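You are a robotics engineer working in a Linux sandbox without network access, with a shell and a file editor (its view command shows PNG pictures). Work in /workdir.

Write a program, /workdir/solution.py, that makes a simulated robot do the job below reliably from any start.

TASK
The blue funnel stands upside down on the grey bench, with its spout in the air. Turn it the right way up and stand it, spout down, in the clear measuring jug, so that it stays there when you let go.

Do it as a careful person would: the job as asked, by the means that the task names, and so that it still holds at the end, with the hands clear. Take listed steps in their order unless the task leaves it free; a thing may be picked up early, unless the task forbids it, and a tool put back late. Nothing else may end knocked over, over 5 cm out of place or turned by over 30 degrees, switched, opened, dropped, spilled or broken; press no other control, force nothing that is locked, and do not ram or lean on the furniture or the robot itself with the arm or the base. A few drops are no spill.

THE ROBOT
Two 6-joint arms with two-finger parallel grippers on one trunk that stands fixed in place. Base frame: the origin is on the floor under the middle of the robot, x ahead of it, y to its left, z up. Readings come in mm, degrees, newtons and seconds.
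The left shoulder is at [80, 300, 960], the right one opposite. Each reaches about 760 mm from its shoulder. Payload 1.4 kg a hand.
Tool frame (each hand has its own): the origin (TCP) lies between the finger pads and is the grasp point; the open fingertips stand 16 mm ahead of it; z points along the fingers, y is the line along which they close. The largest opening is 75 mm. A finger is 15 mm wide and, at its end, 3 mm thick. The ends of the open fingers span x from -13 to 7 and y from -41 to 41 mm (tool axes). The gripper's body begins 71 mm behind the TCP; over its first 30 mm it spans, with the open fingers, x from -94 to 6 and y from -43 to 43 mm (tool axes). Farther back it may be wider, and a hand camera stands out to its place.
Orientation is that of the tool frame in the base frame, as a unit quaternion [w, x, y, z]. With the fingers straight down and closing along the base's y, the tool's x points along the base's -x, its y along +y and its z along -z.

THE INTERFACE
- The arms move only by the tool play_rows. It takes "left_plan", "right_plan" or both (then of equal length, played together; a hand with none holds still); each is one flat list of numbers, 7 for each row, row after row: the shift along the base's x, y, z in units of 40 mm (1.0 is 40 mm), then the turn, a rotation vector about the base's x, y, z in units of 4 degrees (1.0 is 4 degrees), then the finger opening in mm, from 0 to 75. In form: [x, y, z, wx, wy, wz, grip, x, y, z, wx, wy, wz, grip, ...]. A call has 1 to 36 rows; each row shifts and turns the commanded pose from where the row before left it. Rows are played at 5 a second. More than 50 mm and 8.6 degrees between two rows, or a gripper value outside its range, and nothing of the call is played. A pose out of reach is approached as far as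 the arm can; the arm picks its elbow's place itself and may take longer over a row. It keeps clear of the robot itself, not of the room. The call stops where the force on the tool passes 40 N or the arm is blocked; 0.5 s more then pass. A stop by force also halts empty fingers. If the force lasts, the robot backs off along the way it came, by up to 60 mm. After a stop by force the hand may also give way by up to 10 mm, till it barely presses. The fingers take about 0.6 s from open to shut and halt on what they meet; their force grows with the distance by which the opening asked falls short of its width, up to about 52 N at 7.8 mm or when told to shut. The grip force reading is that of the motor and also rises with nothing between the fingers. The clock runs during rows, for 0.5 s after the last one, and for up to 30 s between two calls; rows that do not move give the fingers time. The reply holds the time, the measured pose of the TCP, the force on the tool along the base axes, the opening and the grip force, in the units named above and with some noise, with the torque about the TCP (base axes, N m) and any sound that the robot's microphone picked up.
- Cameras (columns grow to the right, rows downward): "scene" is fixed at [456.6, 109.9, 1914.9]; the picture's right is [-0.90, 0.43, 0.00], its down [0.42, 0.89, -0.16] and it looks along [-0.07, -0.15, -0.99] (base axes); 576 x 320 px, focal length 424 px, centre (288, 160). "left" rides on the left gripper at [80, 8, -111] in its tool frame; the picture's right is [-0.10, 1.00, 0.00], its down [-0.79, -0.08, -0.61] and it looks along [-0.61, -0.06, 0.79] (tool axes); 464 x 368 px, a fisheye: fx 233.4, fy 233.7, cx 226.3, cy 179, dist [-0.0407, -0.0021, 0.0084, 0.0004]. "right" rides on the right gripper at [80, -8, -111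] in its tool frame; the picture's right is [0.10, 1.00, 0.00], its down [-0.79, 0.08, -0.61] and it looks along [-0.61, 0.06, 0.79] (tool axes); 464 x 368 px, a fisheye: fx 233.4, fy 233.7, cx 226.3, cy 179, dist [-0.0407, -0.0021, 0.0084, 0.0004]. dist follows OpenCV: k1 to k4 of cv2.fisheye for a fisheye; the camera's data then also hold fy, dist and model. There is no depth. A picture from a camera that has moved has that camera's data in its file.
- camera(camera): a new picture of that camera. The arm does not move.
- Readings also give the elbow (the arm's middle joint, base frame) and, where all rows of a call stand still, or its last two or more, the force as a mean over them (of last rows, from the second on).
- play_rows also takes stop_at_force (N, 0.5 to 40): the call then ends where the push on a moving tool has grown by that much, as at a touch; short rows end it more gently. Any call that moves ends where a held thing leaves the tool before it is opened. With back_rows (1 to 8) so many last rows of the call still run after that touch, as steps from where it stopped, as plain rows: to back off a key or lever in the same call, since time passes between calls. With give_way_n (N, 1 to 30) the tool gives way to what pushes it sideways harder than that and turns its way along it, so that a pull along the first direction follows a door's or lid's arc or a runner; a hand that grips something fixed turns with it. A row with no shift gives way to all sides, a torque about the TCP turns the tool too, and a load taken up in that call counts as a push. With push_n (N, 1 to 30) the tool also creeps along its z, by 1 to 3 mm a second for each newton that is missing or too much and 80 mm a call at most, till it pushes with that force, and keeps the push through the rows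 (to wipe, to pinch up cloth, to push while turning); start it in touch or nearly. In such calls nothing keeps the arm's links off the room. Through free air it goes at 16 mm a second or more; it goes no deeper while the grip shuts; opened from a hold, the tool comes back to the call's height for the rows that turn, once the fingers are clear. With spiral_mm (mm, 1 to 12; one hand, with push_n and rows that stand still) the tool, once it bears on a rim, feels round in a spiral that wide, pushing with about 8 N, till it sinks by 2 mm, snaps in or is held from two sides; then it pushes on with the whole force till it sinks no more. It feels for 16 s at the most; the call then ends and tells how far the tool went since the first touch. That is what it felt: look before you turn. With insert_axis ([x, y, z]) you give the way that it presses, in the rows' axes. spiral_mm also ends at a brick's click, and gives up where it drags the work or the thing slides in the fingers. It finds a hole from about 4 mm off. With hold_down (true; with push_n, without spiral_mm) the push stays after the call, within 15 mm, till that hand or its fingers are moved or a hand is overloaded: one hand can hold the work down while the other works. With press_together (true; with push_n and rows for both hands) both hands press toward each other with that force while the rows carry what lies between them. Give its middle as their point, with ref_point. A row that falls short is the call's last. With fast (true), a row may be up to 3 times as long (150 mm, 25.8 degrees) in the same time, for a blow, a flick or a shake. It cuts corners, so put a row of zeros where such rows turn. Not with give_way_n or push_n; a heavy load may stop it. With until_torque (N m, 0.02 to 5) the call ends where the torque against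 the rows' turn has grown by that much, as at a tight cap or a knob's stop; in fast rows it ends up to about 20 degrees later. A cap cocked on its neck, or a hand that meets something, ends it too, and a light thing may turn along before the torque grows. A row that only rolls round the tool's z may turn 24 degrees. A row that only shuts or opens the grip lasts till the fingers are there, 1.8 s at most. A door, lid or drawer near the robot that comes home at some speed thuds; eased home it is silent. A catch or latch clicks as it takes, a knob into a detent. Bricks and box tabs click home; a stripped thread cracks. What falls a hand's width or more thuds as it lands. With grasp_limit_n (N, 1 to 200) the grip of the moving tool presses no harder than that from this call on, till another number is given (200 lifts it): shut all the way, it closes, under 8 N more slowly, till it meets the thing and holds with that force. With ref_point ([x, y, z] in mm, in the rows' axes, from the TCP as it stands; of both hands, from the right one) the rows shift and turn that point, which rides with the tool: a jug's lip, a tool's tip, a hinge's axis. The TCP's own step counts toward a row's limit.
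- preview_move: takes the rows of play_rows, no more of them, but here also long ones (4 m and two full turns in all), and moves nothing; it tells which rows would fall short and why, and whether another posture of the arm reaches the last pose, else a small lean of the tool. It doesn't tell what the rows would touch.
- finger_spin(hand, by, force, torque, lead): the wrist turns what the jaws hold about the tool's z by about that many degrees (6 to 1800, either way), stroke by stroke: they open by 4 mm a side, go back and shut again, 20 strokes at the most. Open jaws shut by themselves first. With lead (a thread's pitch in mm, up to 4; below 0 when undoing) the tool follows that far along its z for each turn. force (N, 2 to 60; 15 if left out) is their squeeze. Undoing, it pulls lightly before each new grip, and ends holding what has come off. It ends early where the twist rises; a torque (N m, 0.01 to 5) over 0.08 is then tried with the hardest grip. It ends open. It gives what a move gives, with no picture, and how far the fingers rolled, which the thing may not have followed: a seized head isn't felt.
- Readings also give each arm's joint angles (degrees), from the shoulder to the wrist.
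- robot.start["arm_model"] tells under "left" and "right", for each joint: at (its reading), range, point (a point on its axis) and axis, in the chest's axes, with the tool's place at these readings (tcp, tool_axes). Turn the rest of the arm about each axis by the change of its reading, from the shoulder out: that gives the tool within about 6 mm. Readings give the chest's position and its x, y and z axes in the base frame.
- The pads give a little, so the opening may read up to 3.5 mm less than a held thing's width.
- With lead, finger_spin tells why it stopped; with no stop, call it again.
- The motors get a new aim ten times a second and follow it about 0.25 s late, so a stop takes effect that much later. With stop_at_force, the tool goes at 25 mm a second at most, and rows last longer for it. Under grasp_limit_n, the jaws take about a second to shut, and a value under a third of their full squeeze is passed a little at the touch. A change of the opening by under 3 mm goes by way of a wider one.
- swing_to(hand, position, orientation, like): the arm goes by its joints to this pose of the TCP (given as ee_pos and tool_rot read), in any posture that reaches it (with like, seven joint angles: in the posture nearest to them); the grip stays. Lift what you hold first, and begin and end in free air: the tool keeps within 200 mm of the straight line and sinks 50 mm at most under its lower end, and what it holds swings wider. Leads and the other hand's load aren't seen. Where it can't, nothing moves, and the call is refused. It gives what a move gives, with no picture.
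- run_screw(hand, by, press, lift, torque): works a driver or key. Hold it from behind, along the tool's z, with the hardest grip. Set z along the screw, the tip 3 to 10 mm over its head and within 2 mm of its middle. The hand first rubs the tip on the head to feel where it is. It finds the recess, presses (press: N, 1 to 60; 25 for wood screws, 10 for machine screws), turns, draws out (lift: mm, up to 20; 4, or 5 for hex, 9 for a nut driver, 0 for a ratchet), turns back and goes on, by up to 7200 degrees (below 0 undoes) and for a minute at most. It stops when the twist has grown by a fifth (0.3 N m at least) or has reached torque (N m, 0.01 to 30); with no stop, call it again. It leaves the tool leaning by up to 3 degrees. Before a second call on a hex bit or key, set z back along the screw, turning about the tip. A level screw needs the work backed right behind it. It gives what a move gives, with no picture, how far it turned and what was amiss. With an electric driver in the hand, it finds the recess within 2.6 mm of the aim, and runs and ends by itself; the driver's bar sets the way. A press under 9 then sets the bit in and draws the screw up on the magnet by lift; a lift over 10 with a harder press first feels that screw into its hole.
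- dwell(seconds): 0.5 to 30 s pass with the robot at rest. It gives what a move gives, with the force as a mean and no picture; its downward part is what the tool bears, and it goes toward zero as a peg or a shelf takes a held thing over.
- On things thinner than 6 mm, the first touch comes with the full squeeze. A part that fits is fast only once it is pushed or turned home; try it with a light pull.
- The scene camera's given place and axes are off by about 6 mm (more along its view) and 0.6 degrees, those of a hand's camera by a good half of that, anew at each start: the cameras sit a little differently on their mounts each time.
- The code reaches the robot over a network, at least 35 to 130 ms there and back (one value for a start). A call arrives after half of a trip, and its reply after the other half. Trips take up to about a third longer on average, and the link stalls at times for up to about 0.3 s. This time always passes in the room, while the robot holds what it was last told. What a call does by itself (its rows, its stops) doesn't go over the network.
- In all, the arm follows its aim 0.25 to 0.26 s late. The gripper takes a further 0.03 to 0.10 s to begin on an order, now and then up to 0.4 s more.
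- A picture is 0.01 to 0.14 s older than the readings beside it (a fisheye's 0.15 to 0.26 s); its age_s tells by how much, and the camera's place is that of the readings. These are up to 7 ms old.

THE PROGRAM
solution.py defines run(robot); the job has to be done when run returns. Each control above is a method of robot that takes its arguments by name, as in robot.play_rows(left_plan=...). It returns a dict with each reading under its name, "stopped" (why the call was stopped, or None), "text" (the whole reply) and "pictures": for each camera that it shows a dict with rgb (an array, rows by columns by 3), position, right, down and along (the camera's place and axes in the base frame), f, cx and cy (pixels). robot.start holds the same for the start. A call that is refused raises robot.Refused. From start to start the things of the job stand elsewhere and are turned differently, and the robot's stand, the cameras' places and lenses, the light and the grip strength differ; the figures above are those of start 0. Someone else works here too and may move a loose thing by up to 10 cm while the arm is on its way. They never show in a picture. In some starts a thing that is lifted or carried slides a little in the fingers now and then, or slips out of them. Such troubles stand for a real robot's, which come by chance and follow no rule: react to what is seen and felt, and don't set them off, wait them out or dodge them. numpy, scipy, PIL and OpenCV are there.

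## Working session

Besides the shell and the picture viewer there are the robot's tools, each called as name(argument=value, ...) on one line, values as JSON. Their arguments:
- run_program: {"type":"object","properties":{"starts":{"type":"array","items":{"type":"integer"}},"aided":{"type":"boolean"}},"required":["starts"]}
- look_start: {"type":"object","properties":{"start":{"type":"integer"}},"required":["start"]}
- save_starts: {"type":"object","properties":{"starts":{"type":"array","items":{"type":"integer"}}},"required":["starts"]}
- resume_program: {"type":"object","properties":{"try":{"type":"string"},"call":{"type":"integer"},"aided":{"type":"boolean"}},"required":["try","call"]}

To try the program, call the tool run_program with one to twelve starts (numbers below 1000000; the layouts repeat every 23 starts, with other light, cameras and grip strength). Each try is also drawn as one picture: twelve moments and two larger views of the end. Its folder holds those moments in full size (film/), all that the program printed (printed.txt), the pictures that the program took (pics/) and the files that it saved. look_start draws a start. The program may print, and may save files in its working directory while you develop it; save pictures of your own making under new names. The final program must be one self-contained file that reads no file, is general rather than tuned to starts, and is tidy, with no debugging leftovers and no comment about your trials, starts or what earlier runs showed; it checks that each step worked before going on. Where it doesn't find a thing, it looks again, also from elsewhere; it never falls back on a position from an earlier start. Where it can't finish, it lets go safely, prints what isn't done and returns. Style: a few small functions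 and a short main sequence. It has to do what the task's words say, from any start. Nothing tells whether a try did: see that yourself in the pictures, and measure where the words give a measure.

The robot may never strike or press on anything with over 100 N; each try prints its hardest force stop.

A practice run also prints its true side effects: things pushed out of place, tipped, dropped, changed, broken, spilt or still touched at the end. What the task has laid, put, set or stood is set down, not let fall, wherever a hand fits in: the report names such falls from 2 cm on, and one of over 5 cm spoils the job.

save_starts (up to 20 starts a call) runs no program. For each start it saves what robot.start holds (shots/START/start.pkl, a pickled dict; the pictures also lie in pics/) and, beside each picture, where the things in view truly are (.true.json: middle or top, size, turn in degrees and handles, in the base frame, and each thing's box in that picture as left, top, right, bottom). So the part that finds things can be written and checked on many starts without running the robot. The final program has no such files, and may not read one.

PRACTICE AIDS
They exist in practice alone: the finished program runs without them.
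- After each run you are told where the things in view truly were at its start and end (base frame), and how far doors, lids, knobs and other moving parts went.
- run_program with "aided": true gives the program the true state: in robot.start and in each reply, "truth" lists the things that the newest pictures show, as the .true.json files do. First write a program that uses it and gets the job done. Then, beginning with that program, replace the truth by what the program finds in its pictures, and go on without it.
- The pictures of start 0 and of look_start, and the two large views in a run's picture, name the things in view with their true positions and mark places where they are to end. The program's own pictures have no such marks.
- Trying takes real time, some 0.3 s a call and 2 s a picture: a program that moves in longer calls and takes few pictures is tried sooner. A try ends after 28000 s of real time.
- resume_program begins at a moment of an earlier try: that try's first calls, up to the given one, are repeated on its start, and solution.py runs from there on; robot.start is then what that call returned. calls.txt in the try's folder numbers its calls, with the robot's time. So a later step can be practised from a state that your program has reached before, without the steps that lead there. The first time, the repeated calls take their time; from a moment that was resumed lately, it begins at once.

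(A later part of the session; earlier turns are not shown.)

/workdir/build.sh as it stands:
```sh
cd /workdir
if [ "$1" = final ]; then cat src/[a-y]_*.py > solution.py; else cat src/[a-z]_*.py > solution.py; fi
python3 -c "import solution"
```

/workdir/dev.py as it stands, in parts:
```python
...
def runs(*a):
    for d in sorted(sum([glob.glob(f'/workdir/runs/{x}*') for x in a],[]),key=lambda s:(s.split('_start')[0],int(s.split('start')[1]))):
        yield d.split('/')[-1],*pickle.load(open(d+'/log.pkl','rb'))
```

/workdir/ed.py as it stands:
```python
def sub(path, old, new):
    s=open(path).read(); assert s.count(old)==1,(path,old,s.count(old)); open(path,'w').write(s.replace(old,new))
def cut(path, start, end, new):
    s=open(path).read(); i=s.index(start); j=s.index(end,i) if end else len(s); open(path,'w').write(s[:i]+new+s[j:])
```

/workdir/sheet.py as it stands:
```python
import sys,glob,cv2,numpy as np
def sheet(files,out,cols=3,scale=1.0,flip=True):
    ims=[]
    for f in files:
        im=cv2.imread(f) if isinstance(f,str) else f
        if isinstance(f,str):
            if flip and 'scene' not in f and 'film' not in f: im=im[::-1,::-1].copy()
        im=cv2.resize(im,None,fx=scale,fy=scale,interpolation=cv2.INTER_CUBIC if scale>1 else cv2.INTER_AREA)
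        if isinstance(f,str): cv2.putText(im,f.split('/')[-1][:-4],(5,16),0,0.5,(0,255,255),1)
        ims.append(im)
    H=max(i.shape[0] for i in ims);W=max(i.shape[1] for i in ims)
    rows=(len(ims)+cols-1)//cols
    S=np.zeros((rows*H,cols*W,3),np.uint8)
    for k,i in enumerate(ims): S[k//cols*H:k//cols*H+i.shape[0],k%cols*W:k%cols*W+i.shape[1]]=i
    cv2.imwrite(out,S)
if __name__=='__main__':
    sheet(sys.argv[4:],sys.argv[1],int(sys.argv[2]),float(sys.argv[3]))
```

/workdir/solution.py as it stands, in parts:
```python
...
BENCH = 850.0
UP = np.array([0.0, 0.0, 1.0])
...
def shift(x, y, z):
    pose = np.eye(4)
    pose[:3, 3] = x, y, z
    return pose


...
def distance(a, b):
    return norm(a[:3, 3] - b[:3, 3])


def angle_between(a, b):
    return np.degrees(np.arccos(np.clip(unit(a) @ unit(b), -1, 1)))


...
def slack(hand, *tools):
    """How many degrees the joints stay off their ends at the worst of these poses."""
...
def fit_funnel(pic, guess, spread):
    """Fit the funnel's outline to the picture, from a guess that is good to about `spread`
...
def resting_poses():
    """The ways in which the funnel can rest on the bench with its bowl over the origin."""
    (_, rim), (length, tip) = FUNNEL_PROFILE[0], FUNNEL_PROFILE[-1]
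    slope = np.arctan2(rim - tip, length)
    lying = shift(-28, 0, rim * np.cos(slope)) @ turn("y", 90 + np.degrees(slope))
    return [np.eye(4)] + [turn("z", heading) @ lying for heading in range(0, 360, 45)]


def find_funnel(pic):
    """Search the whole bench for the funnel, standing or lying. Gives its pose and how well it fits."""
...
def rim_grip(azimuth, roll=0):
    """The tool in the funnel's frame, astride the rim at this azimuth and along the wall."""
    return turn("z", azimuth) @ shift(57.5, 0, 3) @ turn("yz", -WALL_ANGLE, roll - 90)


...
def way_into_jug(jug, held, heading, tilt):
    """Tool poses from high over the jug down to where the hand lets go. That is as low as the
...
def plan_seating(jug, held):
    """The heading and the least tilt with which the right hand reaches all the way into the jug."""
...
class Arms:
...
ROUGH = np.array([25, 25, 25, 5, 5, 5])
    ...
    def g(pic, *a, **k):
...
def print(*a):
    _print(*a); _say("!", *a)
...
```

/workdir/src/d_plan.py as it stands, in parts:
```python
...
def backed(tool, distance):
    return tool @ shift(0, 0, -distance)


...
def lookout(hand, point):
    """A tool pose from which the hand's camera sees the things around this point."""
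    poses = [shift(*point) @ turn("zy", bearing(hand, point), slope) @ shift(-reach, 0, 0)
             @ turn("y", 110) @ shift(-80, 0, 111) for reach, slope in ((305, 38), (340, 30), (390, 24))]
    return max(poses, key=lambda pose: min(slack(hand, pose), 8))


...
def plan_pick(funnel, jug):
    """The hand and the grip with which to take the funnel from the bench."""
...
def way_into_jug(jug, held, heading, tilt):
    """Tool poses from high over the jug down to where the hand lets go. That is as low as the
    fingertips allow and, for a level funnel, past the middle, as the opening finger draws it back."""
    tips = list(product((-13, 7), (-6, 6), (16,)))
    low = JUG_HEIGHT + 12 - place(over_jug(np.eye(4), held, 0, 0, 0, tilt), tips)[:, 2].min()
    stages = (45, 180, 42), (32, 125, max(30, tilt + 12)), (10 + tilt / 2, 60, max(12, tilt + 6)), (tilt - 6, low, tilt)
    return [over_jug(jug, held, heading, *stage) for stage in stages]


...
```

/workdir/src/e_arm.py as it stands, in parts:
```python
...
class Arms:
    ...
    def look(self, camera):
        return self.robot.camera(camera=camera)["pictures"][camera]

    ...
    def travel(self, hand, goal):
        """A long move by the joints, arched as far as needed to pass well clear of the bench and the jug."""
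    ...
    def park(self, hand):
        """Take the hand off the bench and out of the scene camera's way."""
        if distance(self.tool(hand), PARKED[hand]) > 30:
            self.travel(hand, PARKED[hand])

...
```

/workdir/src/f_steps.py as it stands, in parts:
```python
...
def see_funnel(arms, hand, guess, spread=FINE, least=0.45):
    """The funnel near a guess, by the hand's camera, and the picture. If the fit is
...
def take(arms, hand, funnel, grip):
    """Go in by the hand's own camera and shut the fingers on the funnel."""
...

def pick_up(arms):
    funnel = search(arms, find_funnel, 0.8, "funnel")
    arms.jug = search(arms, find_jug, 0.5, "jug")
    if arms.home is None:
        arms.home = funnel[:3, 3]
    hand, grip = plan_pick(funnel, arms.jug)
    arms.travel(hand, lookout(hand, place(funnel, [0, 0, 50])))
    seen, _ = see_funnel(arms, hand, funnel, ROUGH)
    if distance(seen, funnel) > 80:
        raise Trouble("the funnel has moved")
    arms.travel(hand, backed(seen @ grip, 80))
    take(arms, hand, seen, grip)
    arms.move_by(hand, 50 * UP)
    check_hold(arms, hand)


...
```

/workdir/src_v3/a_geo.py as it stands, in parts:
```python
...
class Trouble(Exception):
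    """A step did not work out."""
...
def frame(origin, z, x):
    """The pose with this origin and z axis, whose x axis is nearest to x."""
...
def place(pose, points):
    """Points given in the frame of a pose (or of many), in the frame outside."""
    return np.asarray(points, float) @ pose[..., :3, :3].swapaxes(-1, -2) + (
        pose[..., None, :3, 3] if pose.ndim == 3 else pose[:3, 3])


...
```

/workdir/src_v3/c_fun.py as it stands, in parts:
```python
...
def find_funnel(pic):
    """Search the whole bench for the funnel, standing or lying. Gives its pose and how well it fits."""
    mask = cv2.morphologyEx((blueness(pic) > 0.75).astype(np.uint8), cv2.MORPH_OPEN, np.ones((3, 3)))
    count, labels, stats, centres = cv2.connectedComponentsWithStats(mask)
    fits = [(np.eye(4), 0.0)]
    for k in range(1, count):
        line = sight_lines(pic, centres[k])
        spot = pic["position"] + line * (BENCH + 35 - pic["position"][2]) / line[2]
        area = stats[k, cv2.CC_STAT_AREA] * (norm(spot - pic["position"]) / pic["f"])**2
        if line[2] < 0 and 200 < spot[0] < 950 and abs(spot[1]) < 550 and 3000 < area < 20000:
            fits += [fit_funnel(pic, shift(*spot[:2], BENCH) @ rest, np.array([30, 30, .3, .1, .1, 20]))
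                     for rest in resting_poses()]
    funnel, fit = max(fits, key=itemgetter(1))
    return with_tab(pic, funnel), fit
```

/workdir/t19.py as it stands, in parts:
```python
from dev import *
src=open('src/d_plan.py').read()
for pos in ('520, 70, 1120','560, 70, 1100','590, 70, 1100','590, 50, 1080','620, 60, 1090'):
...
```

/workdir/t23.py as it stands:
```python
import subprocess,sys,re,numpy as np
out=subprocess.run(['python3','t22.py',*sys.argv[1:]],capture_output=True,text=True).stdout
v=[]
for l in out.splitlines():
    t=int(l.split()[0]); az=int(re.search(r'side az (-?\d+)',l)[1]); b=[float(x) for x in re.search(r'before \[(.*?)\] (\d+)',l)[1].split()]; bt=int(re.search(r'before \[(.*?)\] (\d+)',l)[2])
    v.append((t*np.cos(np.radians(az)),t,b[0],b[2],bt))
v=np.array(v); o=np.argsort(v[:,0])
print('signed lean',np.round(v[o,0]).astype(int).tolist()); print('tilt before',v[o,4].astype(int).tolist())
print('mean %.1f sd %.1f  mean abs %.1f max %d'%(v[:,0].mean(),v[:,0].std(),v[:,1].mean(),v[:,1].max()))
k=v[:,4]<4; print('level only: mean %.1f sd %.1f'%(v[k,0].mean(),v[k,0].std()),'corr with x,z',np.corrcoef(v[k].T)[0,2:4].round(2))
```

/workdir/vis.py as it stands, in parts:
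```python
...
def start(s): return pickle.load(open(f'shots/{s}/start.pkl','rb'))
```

```bash
cd /workdir && python3 - <<'EOF'
import pickle,cv2,numpy as np
from solution import *
import solution as S
L,P=pickle.load(open('runs/037_start125/log.pkl','rb'))
for i in (0,3,4,6,7,20,21,22):
    p=P[i]; print(i,p['name'],[(t['centre'],t['tilt'],t['yaw']) for t in p['truth'] if t['name']=='funnel'])
p=P[4]
a=cv2.resize(p['rgb'][60:200,130:306],None,fx=368/140,fy=368/140,interpolation=cv2.INTER_CUBIC)
cv2.imwrite('pics/a.png',np.hstack([a,P[6]['rgb'],P[7]['rgb']])[...,::-1])
for rest in resting_poses():
    f,q=S.fit_funnel(p,shift(550,330,BENCH)@rest,np.array([30, 30, .3, .1, .1, 20])); print(f[:3,3],f[:3,2],round(q,3))
EOF
grep -v "^[0-9]* camera" runs/037_start125/trace.txt | sed -n '63,75p' | cut -c1-140
```

```text
0 scene [([565.0, 234.0, 912.0], 0, -75.0)]
3 left [([561.0, 325.0, 912.0], 0, -75.0)]
4 scene [([561.0, 325.0, 912.0], 0, -75.0)]
6 left [([561.0, 325.0, 912.0], 0, -75.0)]
7 left [([561.0, 325.0, 912.0], 0, -75.0)]
20 scene [([561.0, 325.0, 912.0], 0, -75.0)]
21 scene [([561.0, 325.0, 912.0], 0, -75.0)]
22 left [([561.0, 325.0, 912.0], 0, -75.0)]
[550.3 339.5 850. ] [ 0. -0.  1.] 0.974
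[527.6 314.1 903.1] [ 0.6  0.7 -0.4] 0.975
[527.7 314.1 903.1] [ 0.6  0.7 -0.4] 0.975
[527.7 314.  903.1] [ 0.6  0.7 -0.4] 0.975
[527.8 314.  903.1] [ 0.6  0.7 -0.4] 0.959
[582.  314.4 903.2] [-0.8 -0.4 -0.4] 0.226
[531.6 319.3 903.2] [-0.6 -0.7 -0.4] 0.332
[572.4 365.1 903.2] [-0.1 -0.9 -0.4] 0.261
[529.4 318.3 903.2] [ 0.9 -0.3 -0.4] 0.377
! Trouble in carry_on: the left hand cannot reach there
59 t121 right 0 [ 270.5 -391.4 1088.9] q [-29 -20  97  76  76 -25] F [0 0 0] o 75.0 0.0
60 t124 left 9 [454.5 356.4 990.4] q [ -6 -14 139  -4  81 -81] F [ 4 -1  1] o 75.0 0.1
61 t129 left 21 [ 267.   390.9 1085.3] q [-29 -21  98  76  76 -26] F [ 1  0 -2] o 75.0 0.1
   find_funnel pic 20 [550.3 339.6 850. ] [  0.  -0. 100.] q 97.0 2.5s
   find_jug pic 21 [518.5 -75.2 850. ] [  0.   0. 100.] q 79.0 0.3s
64 t135 left 12 [ 433.1  329.4 1038. ] q [-5  3 91 54 90  0] F [-3  0 -1] o 75.0 0.1
   see_funnel pic 22 [575.2 332.4 862.4] [ -6.   3. 100.] d [24.9 -7.2 12.5] [-1.8 -3.2 -0.1] q 97
66 t137 left 7 [ 517.7  333.4 1018.3] q [-5 12 91 33 89  1] F [-2  0 -1] o 75.0 0.1
67 t138 left 5 [ 525.2  333.4 1005.6] q [-5 14 92 32 88  1] F [-2  0  0] o 75.0 0.1
   see_funnel pic 23 [570.3 330.7 862.1] [ -6.   4. 100.] d [-5.  -1.7 -0.3] [-0.4 -0.1 -0. ] q 96
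69 t140 left 6 [542.7 333.6 975.7] q [-5 18 92 27 88  1] F [-5 -1 -2] o 75.0 0.0
70 t142 left 4 [545.1 333.3 978.2] q [-5 18 91 27 88  2] F [-4 -1 -2] o 75.0 0.1
```

View /workdir/pics/a.png

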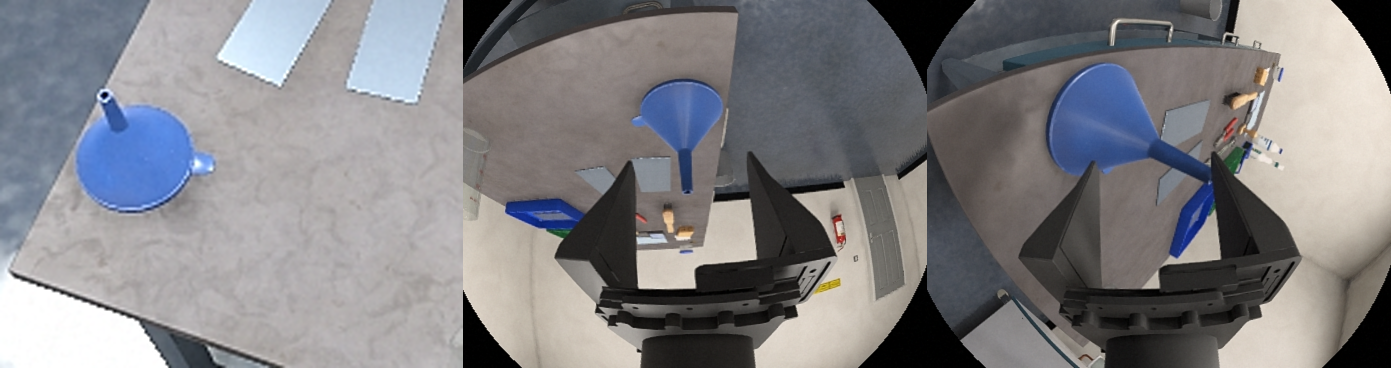

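```bash
cd /workdir && cat > t24.py <<'EOF'
from dev import *
import sys
from solution import *
import solution as S
np.set_printoptions(precision=0,suppress=True,linewidth=200)
ok=[]
for name,LOG,PICS in runs(*sys.argv[1:]):
    for i,l in enumerate(LOG[:-1]):
        if l['fn']=='find_jug' and LOG[i+1]['fn']=='fit_funnel' and PICS[LOG[i+1]['pic']]['name']!='scene':
            m=LOG[i+1]; p=PICS[m['pic']]
            t=[t for t in p['truth'] if t['name']=='funnel']
            t=t[0] if t else {'tilt':-1}
            s,q=S.fit_funnel(p,m['guess'],ROUGH); f,qf=S.find_funnel(p)
            row=(name,p['name'],'true tilt',t['tilt'],'guess tilt',round(angle_between(m['guess'][:3,2],UP)),'rough q %.2f d %d a %d'%(q,distance(s,m['guess']),angle_between(s[:3,2],m['guess'][:3,2])),'multi q %.2f'%m['out'][1],'find q %.2f tilt %d d %d a %d'%(qf,angle_between(f[:3,2],UP),distance(f,m['out'][0]),angle_between(f[:3,2],m['out'][0][:3,2])))
            if t['tilt']==0 and q>.85 and qf>.6 and f[2,2]>.9: ok.append((q,qf,distance(f,s),distance(s,m['guess'])))
            else: print(*row)
ok=np.array(ok); np.set_printoptions(precision=2); print(len(ok),ok.min(0),np.median(ok,0),ok.max(0))
EOF
python3 t24.py 028 029 034 037 2>&1 | tail -50
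```

```text
028_start0 left true tilt 112 guess tilt 112 rough q 0.96 d 25 a 1 multi q 0.96 find q 0.71 tilt 112 d 22 a 1
028_start0 left true tilt 112 guess tilt 112 rough q 0.95 d 24 a 1 multi q 0.95 find q 0.70 tilt 112 d 24 a 2
028_start0 left true tilt 112 guess tilt 112 rough q 0.96 d 24 a 1 multi q 0.96 find q 0.71 tilt 112 d 22 a 1
028_start0 left true tilt 112 guess tilt 112 rough q 0.95 d 25 a 1 multi q 0.95 find q 0.70 tilt 112 d 23 a 1
028_start0 left true tilt 112 guess tilt 112 rough q 0.96 d 24 a 1 multi q 0.96 find q 0.71 tilt 112 d 24 a 2
028_start0 left true tilt 112 guess tilt 112 rough q 0.96 d 24 a 1 multi q 0.96 find q 0.70 tilt 112 d 23 a 2
028_start0 left true tilt 112 guess tilt 112 rough q 0.95 d 24 a 1 multi q 0.95 find q 0.71 tilt 112 d 22 a 1
028_start7 left true tilt 113 guess tilt 112 rough q 0.87 d 11 a 1 multi q 0.87 find q 0.73 tilt 112 d 13 a 1
028_start7 left true tilt 113 guess tilt 112 rough q 0.87 d 12 a 2 multi q 0.87 find q 0.73 tilt 112 d 15 a 2
028_start7 left true tilt 113 guess tilt 112 rough q 0.88 d 11 a 2 multi q 0.88 find q 0.74 tilt 112 d 12 a 1
028_start7 left true tilt 113 guess tilt 112 rough q 0.85 d 11 a 2 multi q 0.85 find q 0.72 tilt 112 d 12 a 2
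028_start7 left true tilt 113 guess tilt 112 rough q 0.82 d 12 a 4 multi q 0.82 find q 0.69 tilt 112 d 14 a 3
028_start7 left true tilt 113 guess tilt 112 rough q 0.86 d 12 a 4 multi q 0.86 find q 0.70 tilt 112 d 14 a 3
028_start7 left true tilt 113 guess tilt 112 rough q 0.84 d 10 a 3 multi q 0.84 find q 0.77 tilt 112 d 9 a 3
028_start9 left true tilt 0 guess tilt 0 rough q 0.97 d 20 a 3 multi q 0.97 find q 0.56 tilt 0 d 22 a 3
028_start9 left true tilt 113 guess tilt 112 rough q 0.91 d 23 a 2 multi q 0.91 find q 0.53 tilt 112 d 29 a 2
028_start9 left true tilt 113 guess tilt 112 rough q 0.91 d 24 a 3 multi q 0.91 find q 0.52 tilt 112 d 30 a 3
028_start9 left true tilt 112 guess tilt 112 rough q 0.92 d 25 a 3 multi q 0.92 find q 0.56 tilt 112 d 31 a 3
028_start9 left true tilt 113 guess tilt 112 rough q 0.89 d 25 a 3 multi q 0.89 find q 0.56 tilt 112 d 30 a 3
028_start9 left true tilt 113 guess tilt 112 rough q 0.91 d 23 a 3 multi q 0.91 find q 0.49 tilt 112 d 42 a 5
028_start9 left true tilt 113 guess tilt 112 rough q 0.93 d 22 a 3 multi q 0.93 find q 0.54 tilt 112 d 27 a 3
028_start9 left true tilt 113 guess tilt 112 rough q 0.91 d 22 a 2 multi q 0.91 find q 0.53 tilt 112 d 28 a 2
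029_start0 left true tilt 113 guess tilt 112 rough q 0.96 d 23 a 0 multi q 0.96 find q 0.65 tilt 112 d 21 a 3
029_start2 left true tilt 114 guess tilt 112 rough q 0.98 d 15 a 1 multi q 0.98 find q 0.68 tilt 112 d 18 a 3
029_start9 left true tilt 0 guess tilt 0 rough q 0.98 d 20 a 2 multi q 0.98 find q 0.55 tilt 0 d 22 a 2
029_start9 left true tilt 0 guess tilt 0 rough q 0.97 d 21 a 2 multi q 0.97 find q 0.56 tilt 0 d 23 a 2
029_start13 left true tilt 0 guess tilt 0 rough q 0.94 d 12 a 3 multi q 0.94 find q 0.56 tilt 0 d 9 a 3
029_start14 left true tilt 0 guess tilt 0 rough q 0.76 d 104 a 6 multi q 0.76 find q 0.49 tilt 0 d 48 a 6
029_start14 left true tilt 0 guess tilt 0 rough q 0.94 d 33 a 7 multi q 0.94 find q 0.49 tilt 0 d 34 a 7
029_start14 left true tilt 114 guess tilt 112 rough q 0.83 d 38 a 4 multi q 0.83 find q 0.37 tilt 112 d 59 a 4
029_start16 left true tilt 113 guess tilt 112 rough q 0.91 d 15 a 3 multi q 0.91 find q 0.61 tilt 112 d 21 a 2
034_start106 left true tilt 0 guess tilt 0 rough q 0.95 d 46 a 8 multi q 0.95 find q 0.49 tilt 0 d 39 a 8
037_start106 left true tilt 0 guess tilt 0 rough q 0.95 d 46 a 7 multi q 0.95 find q 0.48 tilt 0 d 40 a 7
037_start114 left true tilt 0 guess tilt 0 rough q 0.77 d 87 a 1 multi q 0.77 find q 0.56 tilt 0 d 15 a 1
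037_start125 left true tilt 0 guess tilt 112 rough q 0.39 d 93 a 5 multi q 0.63 find q 0.66 tilt 0 d 25 a 88
037_start125 left true tilt 0 guess tilt 112 rough q 0.41 d 93 a 5 multi q 0.65 find q 0.69 tilt 0 d 20 a 85
037_start125 left true tilt 0 guess tilt 112 rough q 0.37 d 91 a 2 multi q 0.64 find q 0.70 tilt 0 d 22 a 85
037_start125 left true tilt 0 guess tilt 112 rough q 0.35 d 88 a 5 multi q 0.66 find q 0.68 tilt 0 d 21 a 85
037_start129 left true tilt 0 guess tilt 0 rough q 0.96 d 44 a 6 multi q 0.96 find q 0.51 tilt 0 d 37 a 6
58 [0.93 0.6  1.11 5.07] [ 0.97  0.77  9.88 16.53] [ 0.99  0.98 22.84 86.8 ]
```

```bash
cd /workdir && python3 - <<'EOF'
from ed import sub
sub('src/f_steps.py','''def pick_up(arms):
    funnel = search(arms, find_funnel, 0.8, "funnel")
    arms.jug = search(arms, find_jug, 0.5, "jug")
    if arms.home is None:
        arms.home = funnel[:3, 3]
    hand, grip = plan_pick(funnel, arms.jug)
    arms.travel(hand, lookout(hand, place(funnel, [0, 0, 50])))
    seen, _ = see_funnel(arms, hand, funnel, ROUGH)
    if distance(seen, funnel) > 80:
        raise Trouble("the funnel has moved")
    arms.travel(hand, backed(seen @ grip, 80))
    take(arms, hand, seen, grip)
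''','''def approach(arms, funnel):
    """Choose a hand and a grip, and have that hand's camera bear out where and how the
    funnel rests. If it tells otherwise, choose anew by what it shows."""
    for _ in range(3):
        hand, grip = plan_pick(funnel, arms.jug)
        arms.travel(hand, lookout(hand, place(funnel, [0, 0, 50])))
        pic = arms.look(hand)
        seen, fit = fit_funnel(pic, funnel, ROUGH)
        if fit > 0.7 and distance(seen, funnel) < 55:
            return hand, frame(seen[:3, 3], seen[:3, 2], funnel[:3, 0]), grip
        arms.park(hand)
        funnel, fit = find_funnel(pic)
        if fit < 0.35:
            break
    raise Trouble("the funnel is not where it was seen")


def pick_up(arms):
    funnel = search(arms, find_funnel, 0.8, "funnel")
    arms.jug = search(arms, find_jug, 0.5, "jug")
    if arms.home is None:
        arms.home = funnel[:3, 3]
    hand, funnel, grip = approach(arms, funnel)
    arms.travel(hand, backed(funnel @ grip, 80))
    take(arms, hand, funnel, grip)
''')
sub('src/c_fun.py','''    funnel, fit = max(fits, key=itemgetter(1))
    return with_tab''','''    # Seen at a slant, a standing and a lying funnel can have the same outline; standing wins a tie.
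    funnel, fit = max(fits, key=lambda found: found[1] + 0.03 * found[0][2, 2])
    return with_tab''')
sub('src/d_plan.py','(tilt - 6, low, tilt)','(tilt - 5, low, tilt)')
EOF
cat > tests/twin.py <<'EOF'

_search = search
def search(arms, find, sure, name):
    """Simulated wrong first view: the funnel is taken for lying."""
    pose = _search(arms, find, sure, name)
    if name == "funnel" and arms.home is None:
        k = 1 + int(abs(arms.robot.start["right_ee_pos"][1]) * 10) % 8
        pose = shift(*pose[:3, 3]) @ resting_poses()[k]
        print("TWIN", k)
    return pose
EOF
sh test.sh tests/twin.py
```

```text
(no output)
```

run_program(starts=[134,135,136,137,138,139,140,141,142,143,144,145], aided=true)

```text
start 134: the program ran to its end; ended at 115 s after 59 calls; force stops 0; side effects: none; picture: runs/038_start134/film.png
truly, at the start (base frame, mm): funnel middle [488.0, 191.0, 912.0], turned 12.0 degrees; measuring jug middle [537.0, -209.0, 922.0], turned -34.0 degrees; steel coupon middle [770.0, 210.0, 851.0], turned 174.0 degrees; steel coupon middle [790.0, 90.0, 851.0], turned -175.0 degrees
truly, at the end (base frame, mm): funnel middle [536.0, -203.0, 943.0], turned -28.0 degrees; measuring jug middle [537.0, -209.0, 922.0], turned -34.0 degrees
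TWIN 1
Done: the funnel stands in the jug.

start 135: the program ran to its end; ended at 105 s after 55 calls; force stops 0; side effects: none; picture: runs/038_start135/film.png
truly, at the start (base frame, mm): funnel middle [522.0, 113.0, 912.0], turned 168.0 degrees; measuring jug middle [562.0, -78.0, 922.0], turned -141.0 degrees; steel coupon middle [770.0, 260.0, 851.0], turned 174.0 degrees; steel coupon middle [790.0, 140.0, 851.0], turned -175.0 degrees
truly, at the end (base frame, mm): funnel middle [563.0, -64.0, 942.0], turned 148.0 degrees; measuring jug middle [553.0, -82.0, 922.0], turned -140.0 degrees
TWIN 5
Done: the funnel stands in the jug.

start 136: the program ran to its end; ended at 114 s after 56 calls; force stops 0; side effects: none; picture: runs/038_start136/film.png
truly, at the start (base frame, mm): funnel middle [558.0, 64.0, 912.0], turned -138.0 degrees; measuring jug middle [555.0, -223.0, 922.0], turned 75.0 degrees; steel coupon middle [770.0, 210.0, 851.0], turned 174.0 degrees; steel coupon middle [790.0, 90.0, 851.0], turned -175.0 degrees
truly, at the end (base frame, mm): funnel middle [551.0, -226.0, 943.0], turned 89.0 degrees; measuring jug middle [555.0, -223.0, 922.0], turned 75.0 degrees
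TWIN 2
Done: the funnel stands in the jug.

start 137: the program ran to its end; ended at 116 s after 58 calls; force stops 0; side effects: none; picture: runs/038_start137/film.png
truly, at the start (base frame, mm): funnel middle [502.0, 112.0, 912.0], turned -111.0 degrees; measuring jug middle [526.0, -246.0, 922.0], turned -72.0 degrees; steel coupon middle [720.0, 210.0, 851.0], turned 174.0 degrees; safety drawer middle [708.0, 172.0, 734.0], slid to 0.0 (shut 0.0, open 400.0); steel coupon middle [740.0, 90.0, 851.0], turned -175.0 degrees
truly, at the end (base frame, mm): funnel middle [525.0, -219.0, 943.0], turned 80.0 degrees; measuring jug middle [526.0, -246.0, 922.0], turned -72.0 degrees
truly, parts that move: safety drawer slides from 0 (shut) to 400 (open) mm: 0 at the start, 0 to 0 on the way, 0 at the end
TWIN 1
Done: the funnel stands in the jug.

start 138: the program ran to its end; ended at 110 s after 57 calls; force stops 0; side effects: none; picture: runs/038_start138/film.png
truly, at the start (base frame, mm): funnel middle [503.0, 179.0, 912.0], turned 37.0 degrees; measuring jug middle [495.0, -115.0, 922.0], turned 105.0 degrees; steel coupon middle [720.0, 260.0, 851.0], turned 174.0 degrees; safety drawer middle [708.0, 222.0, 734.0], slid to 0.0 (shut 0.0, open 400.0); steel coupon middle [740.0, 140.0, 851.0], turned -175.0 degrees
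truly, at the end (base frame, mm): funnel middle [506.0, -135.0, 942.0], turned -43.0 degrees; measuring jug middle [495.0, -115.0, 922.0], turned 105.0 degrees
truly, parts that move: safety drawer slides from 0 (shut) to 400 (open) mm: 0 at the start, 0 to 0 on the way, 0 at the end
TWIN 8
Done: the funnel stands in the jug.

start 139: the program ran to its end; ended at 106 s after 56 calls; force stops 0; side effects: none; picture: runs/038_start139/film.png
truly, at the start (base frame, mm): funnel middle [477.0, 156.0, 912.0], turned -135.0 degrees; measuring jug middle [698.0, -158.0, 922.0], turned 52.0 degrees; steel coupon middle [770.0, 160.0, 851.0], turned 174.0 degrees; safety drawer middle [758.0, 122.0, 734.0], slid to 0.0 (shut 0.0, open 400.0)
truly, at the end (base frame, mm): funnel middle [697.0, -163.0, 941.0], turned 97.0 degrees; measuring jug middle [697.0, -159.0, 922.0], turned 52.0 degrees
truly, parts that move: safety drawer slides from 0 (shut) to 400 (open) mm: 0 at the start, 0 to 0 on the way, 0 at the end
TWIN 2
Done: the funnel stands in the jug.

start 140: the program ran to its end; ended at 111 s after 63 calls; force stops 0; side effects: none; picture: runs/038_start140/film.png
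truly, at the start (base frame, mm): funnel middle [506.0, 248.0, 912.0], turned -86.0 degrees; measuring jug middle [444.0, -25.0, 922.0], turned -145.0 degrees; steel coupon middle [720.0, 260.0, 851.0], turned 174.0 degrees; steel coupon middle [740.0, 140.0, 851.0], turned -175.0 degrees
truly, at the end (base frame, mm): funnel middle [462.0, -2.0, 943.0], turned 101.0 degrees; measuring jug middle [444.0, -25.0, 922.0], turned -145.0 degrees
TWIN 8
Done: the funnel stands in the jug.

start 141: the program ran to its end; ended at 116 s after 60 calls; force stops 0; side effects: none; picture: runs/038_start141/film.png
truly, at the start (base frame, mm): funnel middle [639.0, 123.0, 912.0], turned -143.0 degrees; measuring jug middle [633.0, -128.0, 922.0], turned -67.0 degrees; steel coupon middle [820.0, 210.0, 851.0], turned 174.0 degrees
truly, at the end (base frame, mm): funnel middle [636.0, -94.0, 940.0], turned 128.0 degrees; measuring jug middle [634.0, -128.0, 922.0], turned -68.0 degrees
TWIN 8
Done: the funnel stands in the jug.

start 142: the program ran to its end; ended at 109 s after 59 calls; force stops 0; side effects: none; picture: runs/038_start142/film.png
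truly, at the start (base frame, mm): funnel middle [501.0, 182.0, 912.0], turned 86.0 degrees; measuring jug middle [513.0, -194.0, 922.0], turned -155.0 degrees; steel coupon middle [770.0, 160.0, 851.0], turned 174.0 degrees; safety drawer middle [758.0, 122.0, 734.0], slid to 0.0 (shut 0.0, open 400.0)
truly, at the end (base frame, mm): funnel middle [531.0, -196.0, 942.0], turned -103.0 degrees; measuring jug middle [513.0, -194.0, 922.0], turned -155.0 degrees
truly, parts that move: safety drawer slides from 0 (shut) to 400 (open) mm: 0 at the start, 0 to 0 on the way, 0 at the end
TWIN 5
Done: the funnel stands in the jug.

start 143: the program ran to its end; ended at 116 s after 59 calls; force stops 0; side effects: none; picture: runs/038_start143/film.png
truly, at the start (base frame, mm): funnel middle [482.0, 192.0, 912.0], turned -69.0 degrees; measuring jug middle [586.0, -126.0, 922.0], turned -153.0 degrees; steel coupon middle [770.0, 210.0, 851.0], turned 174.0 degrees; steel coupon middle [790.0, 90.0, 851.0], turned -175.0 degrees
truly, at the end (base frame, mm): funnel middle [603.0, -111.0, 943.0], turned 69.0 degrees; measuring jug middle [582.0, -127.0, 922.0], turned -154.0 degrees
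TWIN 1
Done: the funnel stands in the jug.

start 144: the program ran to its end; ended at 119 s after 64 calls; force stops 0; side effects: none; picture: runs/038_start144/film.png
truly, at the start (base frame, mm): funnel middle [444.0, 95.0, 912.0], turned -73.0 degrees; measuring jug middle [513.0, -315.0, 922.0], turned -49.0 degrees; steel coupon middle [720.0, 160.0, 851.0], turned 174.0 degrees; safety drawer middle [708.0, 122.0, 734.0], slid to 0.0 (shut 0.0, open 400.0); steel coupon middle [740.0, 40.0, 851.0], turned -175.0 degrees
truly, at the end (base frame, mm): funnel middle [519.0, -296.0, 943.0], turned 24.0 degrees; measuring jug middle [513.0, -315.0, 922.0], turned -49.0 degrees
truly, parts that move: safety drawer slides from 0 (shut) to 400 (open) mm: 0 at the start, 0 to 0 on the way, 0 at the end
TWIN 4
Done: the funnel stands in the jug.

start 145: the program ran to its end; ended at 157 s after 85 calls; force stops 0; side effects: none; picture: runs/038_start145/film.png
truly, at the start (base frame, mm): funnel middle [536.0, 56.0, 912.0], turned -115.0 degrees; measuring jug middle [551.0, -161.0, 922.0], turned 78.0 degrees; steel coupon middle [770.0, 260.0, 851.0], turned 174.0 degrees; steel coupon middle [790.0, 140.0, 851.0], turned -175.0 degrees
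truly, at the end (base frame, mm): funnel middle [554.0, -171.0, 942.0], turned 42.0 degrees; measuring jug middle [551.0, -161.0, 922.0], turned 78.0 degrees
TWIN 1
23 left stopped in row 17 (left hand): the held thing left the tool; the commanded pose is now the measured 
Trouble in carry_on: the left hand was stopped: stopped in row 17 (left hand): the held thing left the tool; the commanded pose is now the measured one
Done: the funnel stands in the jug.
```

```bash
cd /workdir && python3 t23.py 038; python3 t22.py 038 | cut -c1-140; cat > jugtrack.py <<'EOF'
from dev import *
import sys
for name,LOG,PICS in runs(*sys.argv[1:]):
    last=None
    for i,p in enumerate(PICS):
        for t in p['truth']:
            if t['name']=='measuring jug':
                if last and np.hypot(*(np.array(t['centre'])-last[0])[:2])>2.5: print(name,'jug moved',np.array(t['centre'])-last[0],'between calls',last[1],p['call'],'of',PICS[-1]['call'],p['name'])
                last=np.array(t['centre']),p['call']
EOF
python3 jugtrack.py 036 037 038; grep -B4 -A8 "stopped in" runs/038_start145/trace.txt | cut -c1-140 | head -20
```

```text
signed lean [1, 1, 1, 2, 2, 3, 4, 5, 6, 7, 9, 14]
tilt before [1, 1, 0, 1, 1, 1, 1, 1, 0, 1, 9, 6]
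mean 4.4 sd 3.7  mean abs 4.7 max 14
level only: mean 3.0 sd 2.1 corr with x,z [0.09 0.65]
14 038_start141 low side az 14 tab az -70 tab before -69 lip az -86 before [  2.   2. 190.] 6 after [ -2.  -2. 152.] grip r,z 56 7 open 6.6 
9 038_start139 low side az -18 tab az -104 tab before -100 lip az 31 before [  2.   1. 187.] 9 after [ -0.   4. 150.] grip r,z 56 4 open 7.5
7 038_start144 low side az 14 tab az -158 tab before -157 lip az -51 before [ -4.   0. 182.] 1 after [ -3.  -1. 155.] grip r,z 54 6 open 7.4
6 038_start140 low side az 16 tab az -114 tab before -112 lip az -180 before [ -5.   1. 179.] 0 after [ -2.   4. 156.] grip r,z 54 4 open 6.
5 038_start135 low side az 8 tab az -57 tab before -56 lip az -165 before [ -7.  -1. 178.] 1 after [  9.  -0. 157.] grip r,z 55 2 open 5.1 z
4 038_start142 low side az 18 tab az 64 tab before 65 lip az -168 before [ -5.   1. 182.] 1 after [ -4.  -0. 153.] grip r,z 53 5 open 6.1 zc
3 038_start137 low side az 37 tab az -109 tab before -111 lip az -81 before [ -6.  -0. 181.] 1 after [  0.  -4. 154.] grip r,z 55 2 open 7.9
3 038_start143 low side az 5 tab az -130 tab before -131 lip az -173 before [ -6.   2. 177.] 1 after [  1.   0. 153.] grip r,z 55 4 open 7.7
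2 038_start134 low side az 41 tab az 143 tab before 145 lip az -43 before [ -6.   0. 176.] 1 after [ -2.  -3. 149.] grip r,z 57 4 open 6.8 z
1 038_start136 low side az 39 tab az -97 tab before -97 lip az 69 before [ -4.  -1. 176.] 0 after [  2.  -0. 152.] grip r,z 56 2 open 4.8 zc
1 038_start138 low side az 41 tab az 115 tab before 116 lip az 83 before [ -7.   0. 178.] 1 after [ -0.  -2. 150.] grip r,z 55 4 open 6.9 zc
1 038_start145 low side az 43 tab az -152 tab before -151 lip az 64 before [ -4.   0. 176.] 1 after [  3.   2. 156.] grip r,z 52 4 open 5.3 
036_start126 jug moved [-3.  0.  0.] between calls 67 70 of 74 right
037_start129 jug moved [1. 3. 1.] between calls 48 52 of 65 right
038_start135 jug moved [-9. -4.  0.] between calls 48 51 of 55 right
038_start143 jug moved [-4. -1.  0.] between calls 52 55 of 59 right
!take [-1.1  2.7 -0.6] 16.5
21 t45 left 8 [542.4  68.7 988.3] q [25 34 63 44 90  2] F [-4  2 -3] o 16.5 59.2
22 camera left pic 7
   see_funnel pic 7 [538.7  70.5 894.1] [  6.   0. 100.] d [ 0.1 -0.2 -0.3] [-0.1  0.   0. ] q 77
23 t49 left 25 [ 573.8  150.6 1094.9] q [ 1 38 48 54 49 55] F [-2  0 -1] o 0.0 45.2 heard: thud stopped in row 17 (left hand): the held thin
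! Trouble in carry_on: the left hand was stopped: stopped in row 17 (left hand): the held thing left the tool; the commanded pose is now the
24 t50 right 0 [ 269.  -386.4 1082.9] q [-27 -21  99  75  78 -24] F [1 0 0] o 75.0 0.0
25 t52 left 5 [ 573.8  150.6 1095.3] q [ 1 38 48 54 49 55] F [-2  0 -1] o 74.8 0.1
26 t54 left 9 [ 544.2  196.1 1127. ] q [-4 35 44 66 46 49] F [ 2 -1  0] o 74.8 0.2
27 t59 left 18 [ 270.4  392.1 1100. ] q [-30 -19  94  78  75 -27] F [2 0 2] o 74.8 0.1
28 camera scene pic 8
   find_funnel pic 8 [552.5  -3.4 850. ] [ -0.   0. 100.] q 95.0 2.1s
29 camera scene pic 9
   find_jug pic 9 [ 546.4 -176.9  850. ] [  0.   0. 100.] q 89.0 0.3s
```

```bash
cd /workdir && python3 - <<'EOF'
from ed import sub
sub('src/d_plan.py','(tilt - 5, low, tilt)','(tilt - 6, low, tilt)')
EOF
rm -rf src_v3; cp -r src src_v3; sh build.sh final; wc solution.py; awk 'length>115{print FILENAME":"FNR": "length}' solution.py; python3 - <<'EOF'
import ast,re
s=open('/workdir/solution.py').read(); t=ast.parse(s)
names=[]
for n in ast.walk(t):
    if isinstance(n,(ast.FunctionDef,ast.ClassDef)): names.append(n.name)
for n in t.body:
    if isinstance(n,ast.Assign):
        names+=[x.id for tt in n.targets for x in ast.walk(tt) if isinstance(x,ast.Name)]
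    if isinstance(n,(ast.Import,ast.ImportFrom)): names+=[a.asname or a.name for a in n.names]
print([n for n in names if len(re.findall(r'\b'+n+r'\b',s))<2])
print([m.start() for m in re.finditer(r'\n\n\n\n',s)])
L=s.split('\n')
for i,l in enumerate(L):
    if l.startswith('# ---'): print(i,repr(L[i-3][-20:]),repr(L[i-2]),repr(L[i-1]),l[-22:])
print(sorted([(n.end_lineno-n.lineno+1,n.name) for n in ast.walk(t) if isinstance(n,ast.FunctionDef)])[-8:])
EOF
grep -n "print(\|open(\|truth\|time" solution.py
```

```text
  903  5368 40431 solution.py
solution.py:495: 118
solution.py:520: 119
solution.py:539: 120
['run', '__init__']
[]
37 'did not work out."""' '' '' ------------- geometry
108 'nd], point[0] - 60))' '' '' ----------- kinematics
150 'HIGH - joints).min()' '' '' -------------- cameras
194 'np.uint8), disc) > 0' '' '' ------- seeing the jug
267 'return jug, sum(fit)' '' '' ---- seeing the funnel
395 'ab(pic, funnel), fit' '' '' ------------- planning
553 'urn max(options)[1:]' '' '' --------------- moving
659 '     self.park(hand)' '' '' -------------- looking
743 '    return False' '' '' ------------ the steps
[(15, 'take'), (16, 'blue_edge'), (17, 'travel'), (18, 'joints_for'), (18, 'jug_cues'), (19, 'hand_over'), (22, 'jug_match'), (29, 'fit_funnel')]
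891:        print(f"Trouble in {step.__name__}: {trouble}")
900:            print("Done: the funnel stands in the jug.")
903:    print("Not done: the funnel does not stand in the jug" + (", and is still held." if arms.held else "."))
```

```bash
cd /workdir && cat > t25.py <<'EOF'
from solution import *
held=inv(rim_grip(100))
xs=range(400,800,40)
print('jug: tilt/slack   x=',*['%7d'%x for x in xs])
for y in range(80,-440,-60):
    row=[]
    for x in xs:
        jug=shift(x,y,BENCH); plan=plan_seating(jug,held); P=way_into_jug(jug,held,*plan)
        row.append('%3d/%3d'%(plan[1],slack('right',*P)))
    print('y %5d             '%y,*row)
print('funnel: hand')
for y in range(400,-160,-70):
    row=[]
    for x in xs:
        try: h,g=plan_pick(shift(x,y,BENCH),shift(560,-330,BENCH)); row.append('%s%3d'%(h[0],angle_between(g[:3,2],-UP)))
        except Trouble: row.append('   -')
    print('y %5d             '%y,*['%7s'%r for r in row])
EOF
python3 t25.py; python3 - <<'EOF'
import pickle,glob,json,numpy as np
J=[]
for s in range(23):
    t=json.load(open(glob.glob(f'/workdir/shots/{s}/pics/*scene*.true.json')[0]))
    t=t if isinstance(t,list) else t.get('things',t)
    j=[x for x in t if x['name']=='measuring jug'][0]; a=np.radians(j['yaw'])
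    J.append(np.array(j['centre'][:2])-15*np.array([np.cos(a),np.sin(a)]))
print(np.round(sorted(J,key=lambda p:p[0])).astype(int).tolist())
EOF
```

```text
jug: tilt/slack   x=     400     440     480     520     560     600     640     680     720     760
y    80                0/ 29   0/ 29   0/ 29   0/ 29   0/ 29   0/ 12   6/ 12  12/ 10  21/ 12   0/-90
y    20                0/ 30   0/ 29   0/ 29   0/ 29   0/ 29   0/ 29   0/  9   9/ 17  15/ 12  21/  9
y   -40                0/ 30   0/ 30   0/ 29   0/ 29   0/ 29   0/ 29   0/ 26   3/ 10   9/ 12  18/ 13
y  -100                0/ 31   0/ 30   0/ 30   0/ 29   0/ 29   0/ 29   0/ 29   0/ 14   6/  9  12/  8
y  -160                0/ 32   0/ 31   0/ 30   0/ 30   0/ 29   0/ 29   0/ 29   0/ 26   3/ 14  12/ 17
y  -220                0/ 30   0/ 31   0/ 30   0/ 30   0/ 29   0/ 29   0/ 29   0/ 29   3/ 17   9/ 11
y  -280                0/ 28   0/ 31   0/ 30   0/ 30   0/ 29   0/ 29   0/ 29   0/ 29   0/ 12   9/ 15
y  -340                0/ 29   0/ 31   0/ 30   0/ 30   0/ 29   0/ 29   0/ 29   0/ 29   0/ 10   9/ 14
y  -400                0/ 31   0/ 31   0/ 30   0/ 30   0/ 29   0/ 29   0/ 29   0/ 29   3/ 15   9/  7
funnel: hand
y   400                 l 39    l 39    l 39    l 39    l 39    l 39    l 49    l 59    l 59    l 70
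y   330                 l 39    l 39    l 39    l 39    l 39    l 39    l 49    l 49    l 59    l 70
y   260                 l 40    l 40    l 40    l 39    l 39    l 39    l 49    l 49    l 59    l 70
y   190                 l 39    l 39    l 40    l 40    l 40    l 40    l 49    l 59    l 59    l 70
y   120                 l 39    l 39    l 39    l 39    l 39    l 39    l 49    l 59    l 70    l 80
y    50                 l 39    l 39    l 39    l 39    l 39    l 49    l 59    l 59    l 70    l 80
y   -20                 l 39    l 39    l 39    l 39    l 49    l 59    l 59    l 70    l 80    r 85
y   -90                 l 39    l 39    l 39    l 50    l 59    l 59    l 70    l 80    r 70    r 80
[[440, -126], [456, -16], [478, -249], [478, -160], [499, -129], [503, -304], [507, -69], [521, -232], [525, -201], [527, -188], [529, -80], [534, -104], [548, -176], [551, -237], [559, -129], [574, -69], [594, -167], [599, -119], [627, -114], [630, -169], [637, -181], [689, -170], [690, -140]]
```

run_program(starts=[200,201,202,203,204,205,206,207,208,209,210,211])

```text
start 200: the program ran to its end; ended at 159 s after 88 calls; force stops 0; side effects: none; picture: runs/039_start200/film.png
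truly, at the start (base frame, mm): funnel middle [499.0, 128.0, 912.0], turned -175.0 degrees; measuring jug middle [574.0, -126.0, 922.0], turned 11.0 degrees; steel coupon middle [770.0, 210.0, 851.0], turned 174.0 degrees; safety drawer middle [758.0, 172.0, 734.0], slid to 0.0 (shut 0.0, open 400.0); steel coupon middle [790.0, 90.0, 851.0], turned -175.0 degrees
truly, at the end (base frame, mm): funnel middle [562.0, -118.0, 942.0], turned 129.0 degrees; measuring jug middle [574.0, -127.0, 922.0], turned 11.0 degrees
truly, parts that move: safety drawer slides from 0 (shut) to 400 (open) mm: 0 at the start, 0 to 0 on the way, 0 at the end
Trouble in carry_on: the funnel has moved
Trouble in carry_on: the left hand was stopped: stopped in row 17 (left hand): the held thing left the tool; the commanded pose is now the measured one
Done: the funnel stands in the jug.

start 201: the program ran to its end; ended at 103 s after 60 calls; force stops 0; side effects: none; picture: runs/039_start201/film.png
truly, at the start (base frame, mm): funnel middle [480.0, 209.0, 912.0], turned -56.0 degrees; measuring jug middle [469.0, -148.0, 922.0], turned 129.0 degrees; steel coupon middle [720.0, 260.0, 851.0], turned 174.0 degrees; steel coupon middle [740.0, 140.0, 851.0], turned -175.0 degrees
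truly, at the end (base frame, mm): funnel middle [477.0, -154.0, 942.0], turned 55.0 degrees; measuring jug middle [463.0, -149.0, 922.0], turned 129.0 degrees
Done: the funnel stands in the jug.

start 202: the program ran to its end; ended at 98 s after 57 calls; force stops 0; side effects: none; picture: runs/039_start202/film.png
truly, at the start (base frame, mm): funnel middle [465.0, 202.0, 912.0], turned -69.0 degrees; measuring jug middle [638.0, -166.0, 922.0], turned 86.0 degrees; steel coupon middle [770.0, 210.0, 851.0], turned 174.0 degrees; safety drawer middle [758.0, 172.0, 734.0], slid to 0.0 (shut 0.0, open 400.0); steel coupon middle [790.0, 90.0, 851.0], turned -175.0 degrees
truly, at the end (base frame, mm): funnel middle [663.0, -171.0, 943.0], turned 55.0 degrees; measuring jug middle [638.0, -166.0, 922.0], turned 87.0 degrees
truly, parts that move: safety drawer slides from 0 (shut) to 400 (open) mm: 0 at the start, 0 to 0 on the way, 0 at the end
Done: the funnel stands in the jug.

start 203: the program ran to its end; ended at 114 s after 64 calls; force stops 0; side effects: none; picture: runs/039_start203/film.png
truly, at the start (base frame, mm): funnel middle [488.0, 191.0, 912.0], turned 12.0 degrees; measuring jug middle [537.0, -209.0, 922.0], turned -34.0 degrees; steel coupon middle [770.0, 210.0, 851.0], turned 174.0 degrees; safety drawer middle [758.0, 172.0, 734.0], slid to 0.0 (shut 0.0, open 400.0); steel coupon middle [790.0, 90.0, 851.0], turned -175.0 degrees
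truly, at the end (base frame, mm): funnel middle [543.0, -209.0, 944.0], turned -42.0 degrees; measuring jug middle [537.0, -209.0, 922.0], turned -34.0 degrees
truly, parts that move: safety drawer slides from 0 (shut) to 400 (open) mm: 0 at the start, 0 to 0 on the way, 0 at the end
Done: the funnel stands in the jug.

start 204: the program ran to its end; ended at 111 s after 59 calls; force stops 0; side effects: none; picture: runs/039_start204/film.png
truly, at the start (base frame, mm): funnel middle [522.0, 113.0, 912.0], turned 168.0 degrees; measuring jug middle [562.0, -78.0, 922.0], turned -141.0 degrees; steel coupon middle [770.0, 260.0, 851.0], turned 174.0 degrees; steel coupon middle [790.0, 140.0, 851.0], turned -175.0 degrees
truly, at the end (base frame, mm): funnel middle [574.0, -55.0, 942.0], turned 161.0 degrees; measuring jug middle [562.0, -78.0, 922.0], turned -141.0 degrees
Done: the funnel stands in the jug.

start 205: the program ran to its end; ended at 107 s after 55 calls; force stops 0; side effects: none; picture: runs/039_start205/film.png
truly, at the start (base frame, mm): funnel middle [558.0, 64.0, 912.0], turned -138.0 degrees; measuring jug middle [555.0, -223.0, 922.0], turned 75.0 degrees; steel coupon middle [770.0, 210.0, 851.0], turned 174.0 degrees; steel coupon middle [790.0, 90.0, 851.0], turned -175.0 degrees
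truly, at the end (base frame, mm): funnel middle [559.0, -229.0, 940.0], turned 105.0 degrees; measuring jug middle [555.0, -223.0, 922.0], turned 75.0 degrees
Done: the funnel stands in the jug.

start 206: the program ran to its end; ended at 102 s after 58 calls; force stops 0; side effects: none; picture: runs/039_start206/film.png
truly, at the start (base frame, mm): funnel middle [502.0, 112.0, 912.0], turned -111.0 degrees; measuring jug middle [526.0, -246.0, 922.0], turned -72.0 degrees; steel coupon middle [720.0, 210.0, 851.0], turned 174.0 degrees; safety drawer middle [708.0, 172.0, 734.0], slid to 0.0 (shut 0.0, open 400.0); steel coupon middle [740.0, 90.0, 851.0], turned -175.0 degrees
truly, at the end (base frame, mm): funnel middle [525.0, -223.0, 943.0], turned 74.0 degrees; measuring jug middle [519.0, -247.0, 922.0], turned -73.0 degrees
truly, parts that move: safety drawer slides from 0 (shut) to 400 (open) mm: 0 at the start, 0 to 0 on the way, 0 at the end
Done: the funnel stands in the jug.

start 207: the program ran to its end; ended at 133 s after 81 calls; force stops 0; side effects: none; picture: runs/039_start207/film.png
truly, at the start (base frame, mm): funnel middle [503.0, 179.0, 912.0], turned 37.0 degrees; measuring jug middle [495.0, -115.0, 922.0], turned 105.0 degrees; steel coupon middle [720.0, 260.0, 851.0], turned 174.0 degrees; steel coupon middle [740.0, 140.0, 851.0], turned -175.0 degrees
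truly, at the end (base frame, mm): funnel middle [490.0, -141.0, 940.0], turned -43.0 degrees; measuring jug middle [488.0, -118.0, 922.0], turned 105.0 degrees
Trouble in carry_on: the left hand was stopped: stopped in row 11 (left hand): the held thing left the tool; the commanded pose is now the measured one
Done: the funnel stands in the jug.

start 208: the program ran to its end; ended at 102 s after 59 calls; force stops 0; side effects: none; picture: runs/039_start208/film.png
truly, at the start (base frame, mm): funnel middle [477.0, 156.0, 912.0], turned -135.0 degrees; measuring jug middle [698.0, -158.0, 922.0], turned 52.0 degrees; steel coupon middle [770.0, 160.0, 851.0], turned 174.0 degrees; safety drawer middle [758.0, 122.0, 734.0], slid to 0.0 (shut 0.0, open 400.0)
truly, at the end (base frame, mm): funnel middle [698.0, -163.0, 941.0], turned 96.0 degrees; measuring jug middle [698.0, -159.0, 922.0], turned 52.0 degrees
truly, parts that move: safety drawer slides from 0 (shut) to 400 (open) mm: 0 at the start, 0 to 0 on the way, 0 at the end
Done: the funnel stands in the jug.

start 209: the program ran to its end; ended at 108 s after 64 calls; force stops 0; side effects: none; picture: runs/039_start209/film.png
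truly, at the start (base frame, mm): funnel middle [506.0, 248.0, 912.0], turned -86.0 degrees; measuring jug middle [444.0, -25.0, 922.0], turned -145.0 degrees; steel coupon middle [720.0, 260.0, 851.0], turned 174.0 degrees; steel coupon middle [740.0, 140.0, 851.0], turned -175.0 degrees
truly, at the end (base frame, mm): funnel middle [464.0, -1.0, 943.0], turned 100.0 degrees; measuring jug middle [444.0, -25.0, 922.0], turned -146.0 degrees
Done: the funnel stands in the jug.

start 210: the program ran to its end; ended at 109 s after 57 calls; force stops 0; side effects: none; picture: runs/039_start210/film.png
truly, at the start (base frame, mm): funnel middle [639.0, 123.0, 912.0], turned -143.0 degrees; measuring jug middle [633.0, -128.0, 922.0], turned -67.0 degrees; steel coupon middle [820.0, 210.0, 851.0], turned 174.0 degrees
truly, at the end (base frame, mm): funnel middle [635.0, -101.0, 940.0], turned 120.0 degrees; measuring jug middle [633.0, -128.0, 922.0], turned -67.0 degrees
Done: the funnel stands in the jug.

start 211: the program ran to its end; ended at 110 s after 64 calls; force stops 0; side effects: none; picture: runs/039_start211/film.png
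truly, at the start (base frame, mm): funnel middle [501.0, 182.0, 912.0], turned 86.0 degrees; measuring jug middle [513.0, -194.0, 922.0], turned -155.0 degrees; steel coupon middle [770.0, 160.0, 851.0], turned 174.0 degrees; safety drawer middle [758.0, 122.0, 734.0], slid to 0.0 (shut 0.0, open 400.0)
truly, at the end (base frame, mm): funnel middle [530.0, -199.0, 943.0], turned -99.0 degrees; measuring jug middle [513.0, -194.0, 922.0], turned -155.0 degrees
truly, parts that move: safety drawer slides from 0 (shut) to 400 (open) mm: 0 at the start, 0 to 0 on the way, 0 at the end
Trouble in carry_on: the funnel has moved
Done: the funnel stands in the jug.
```

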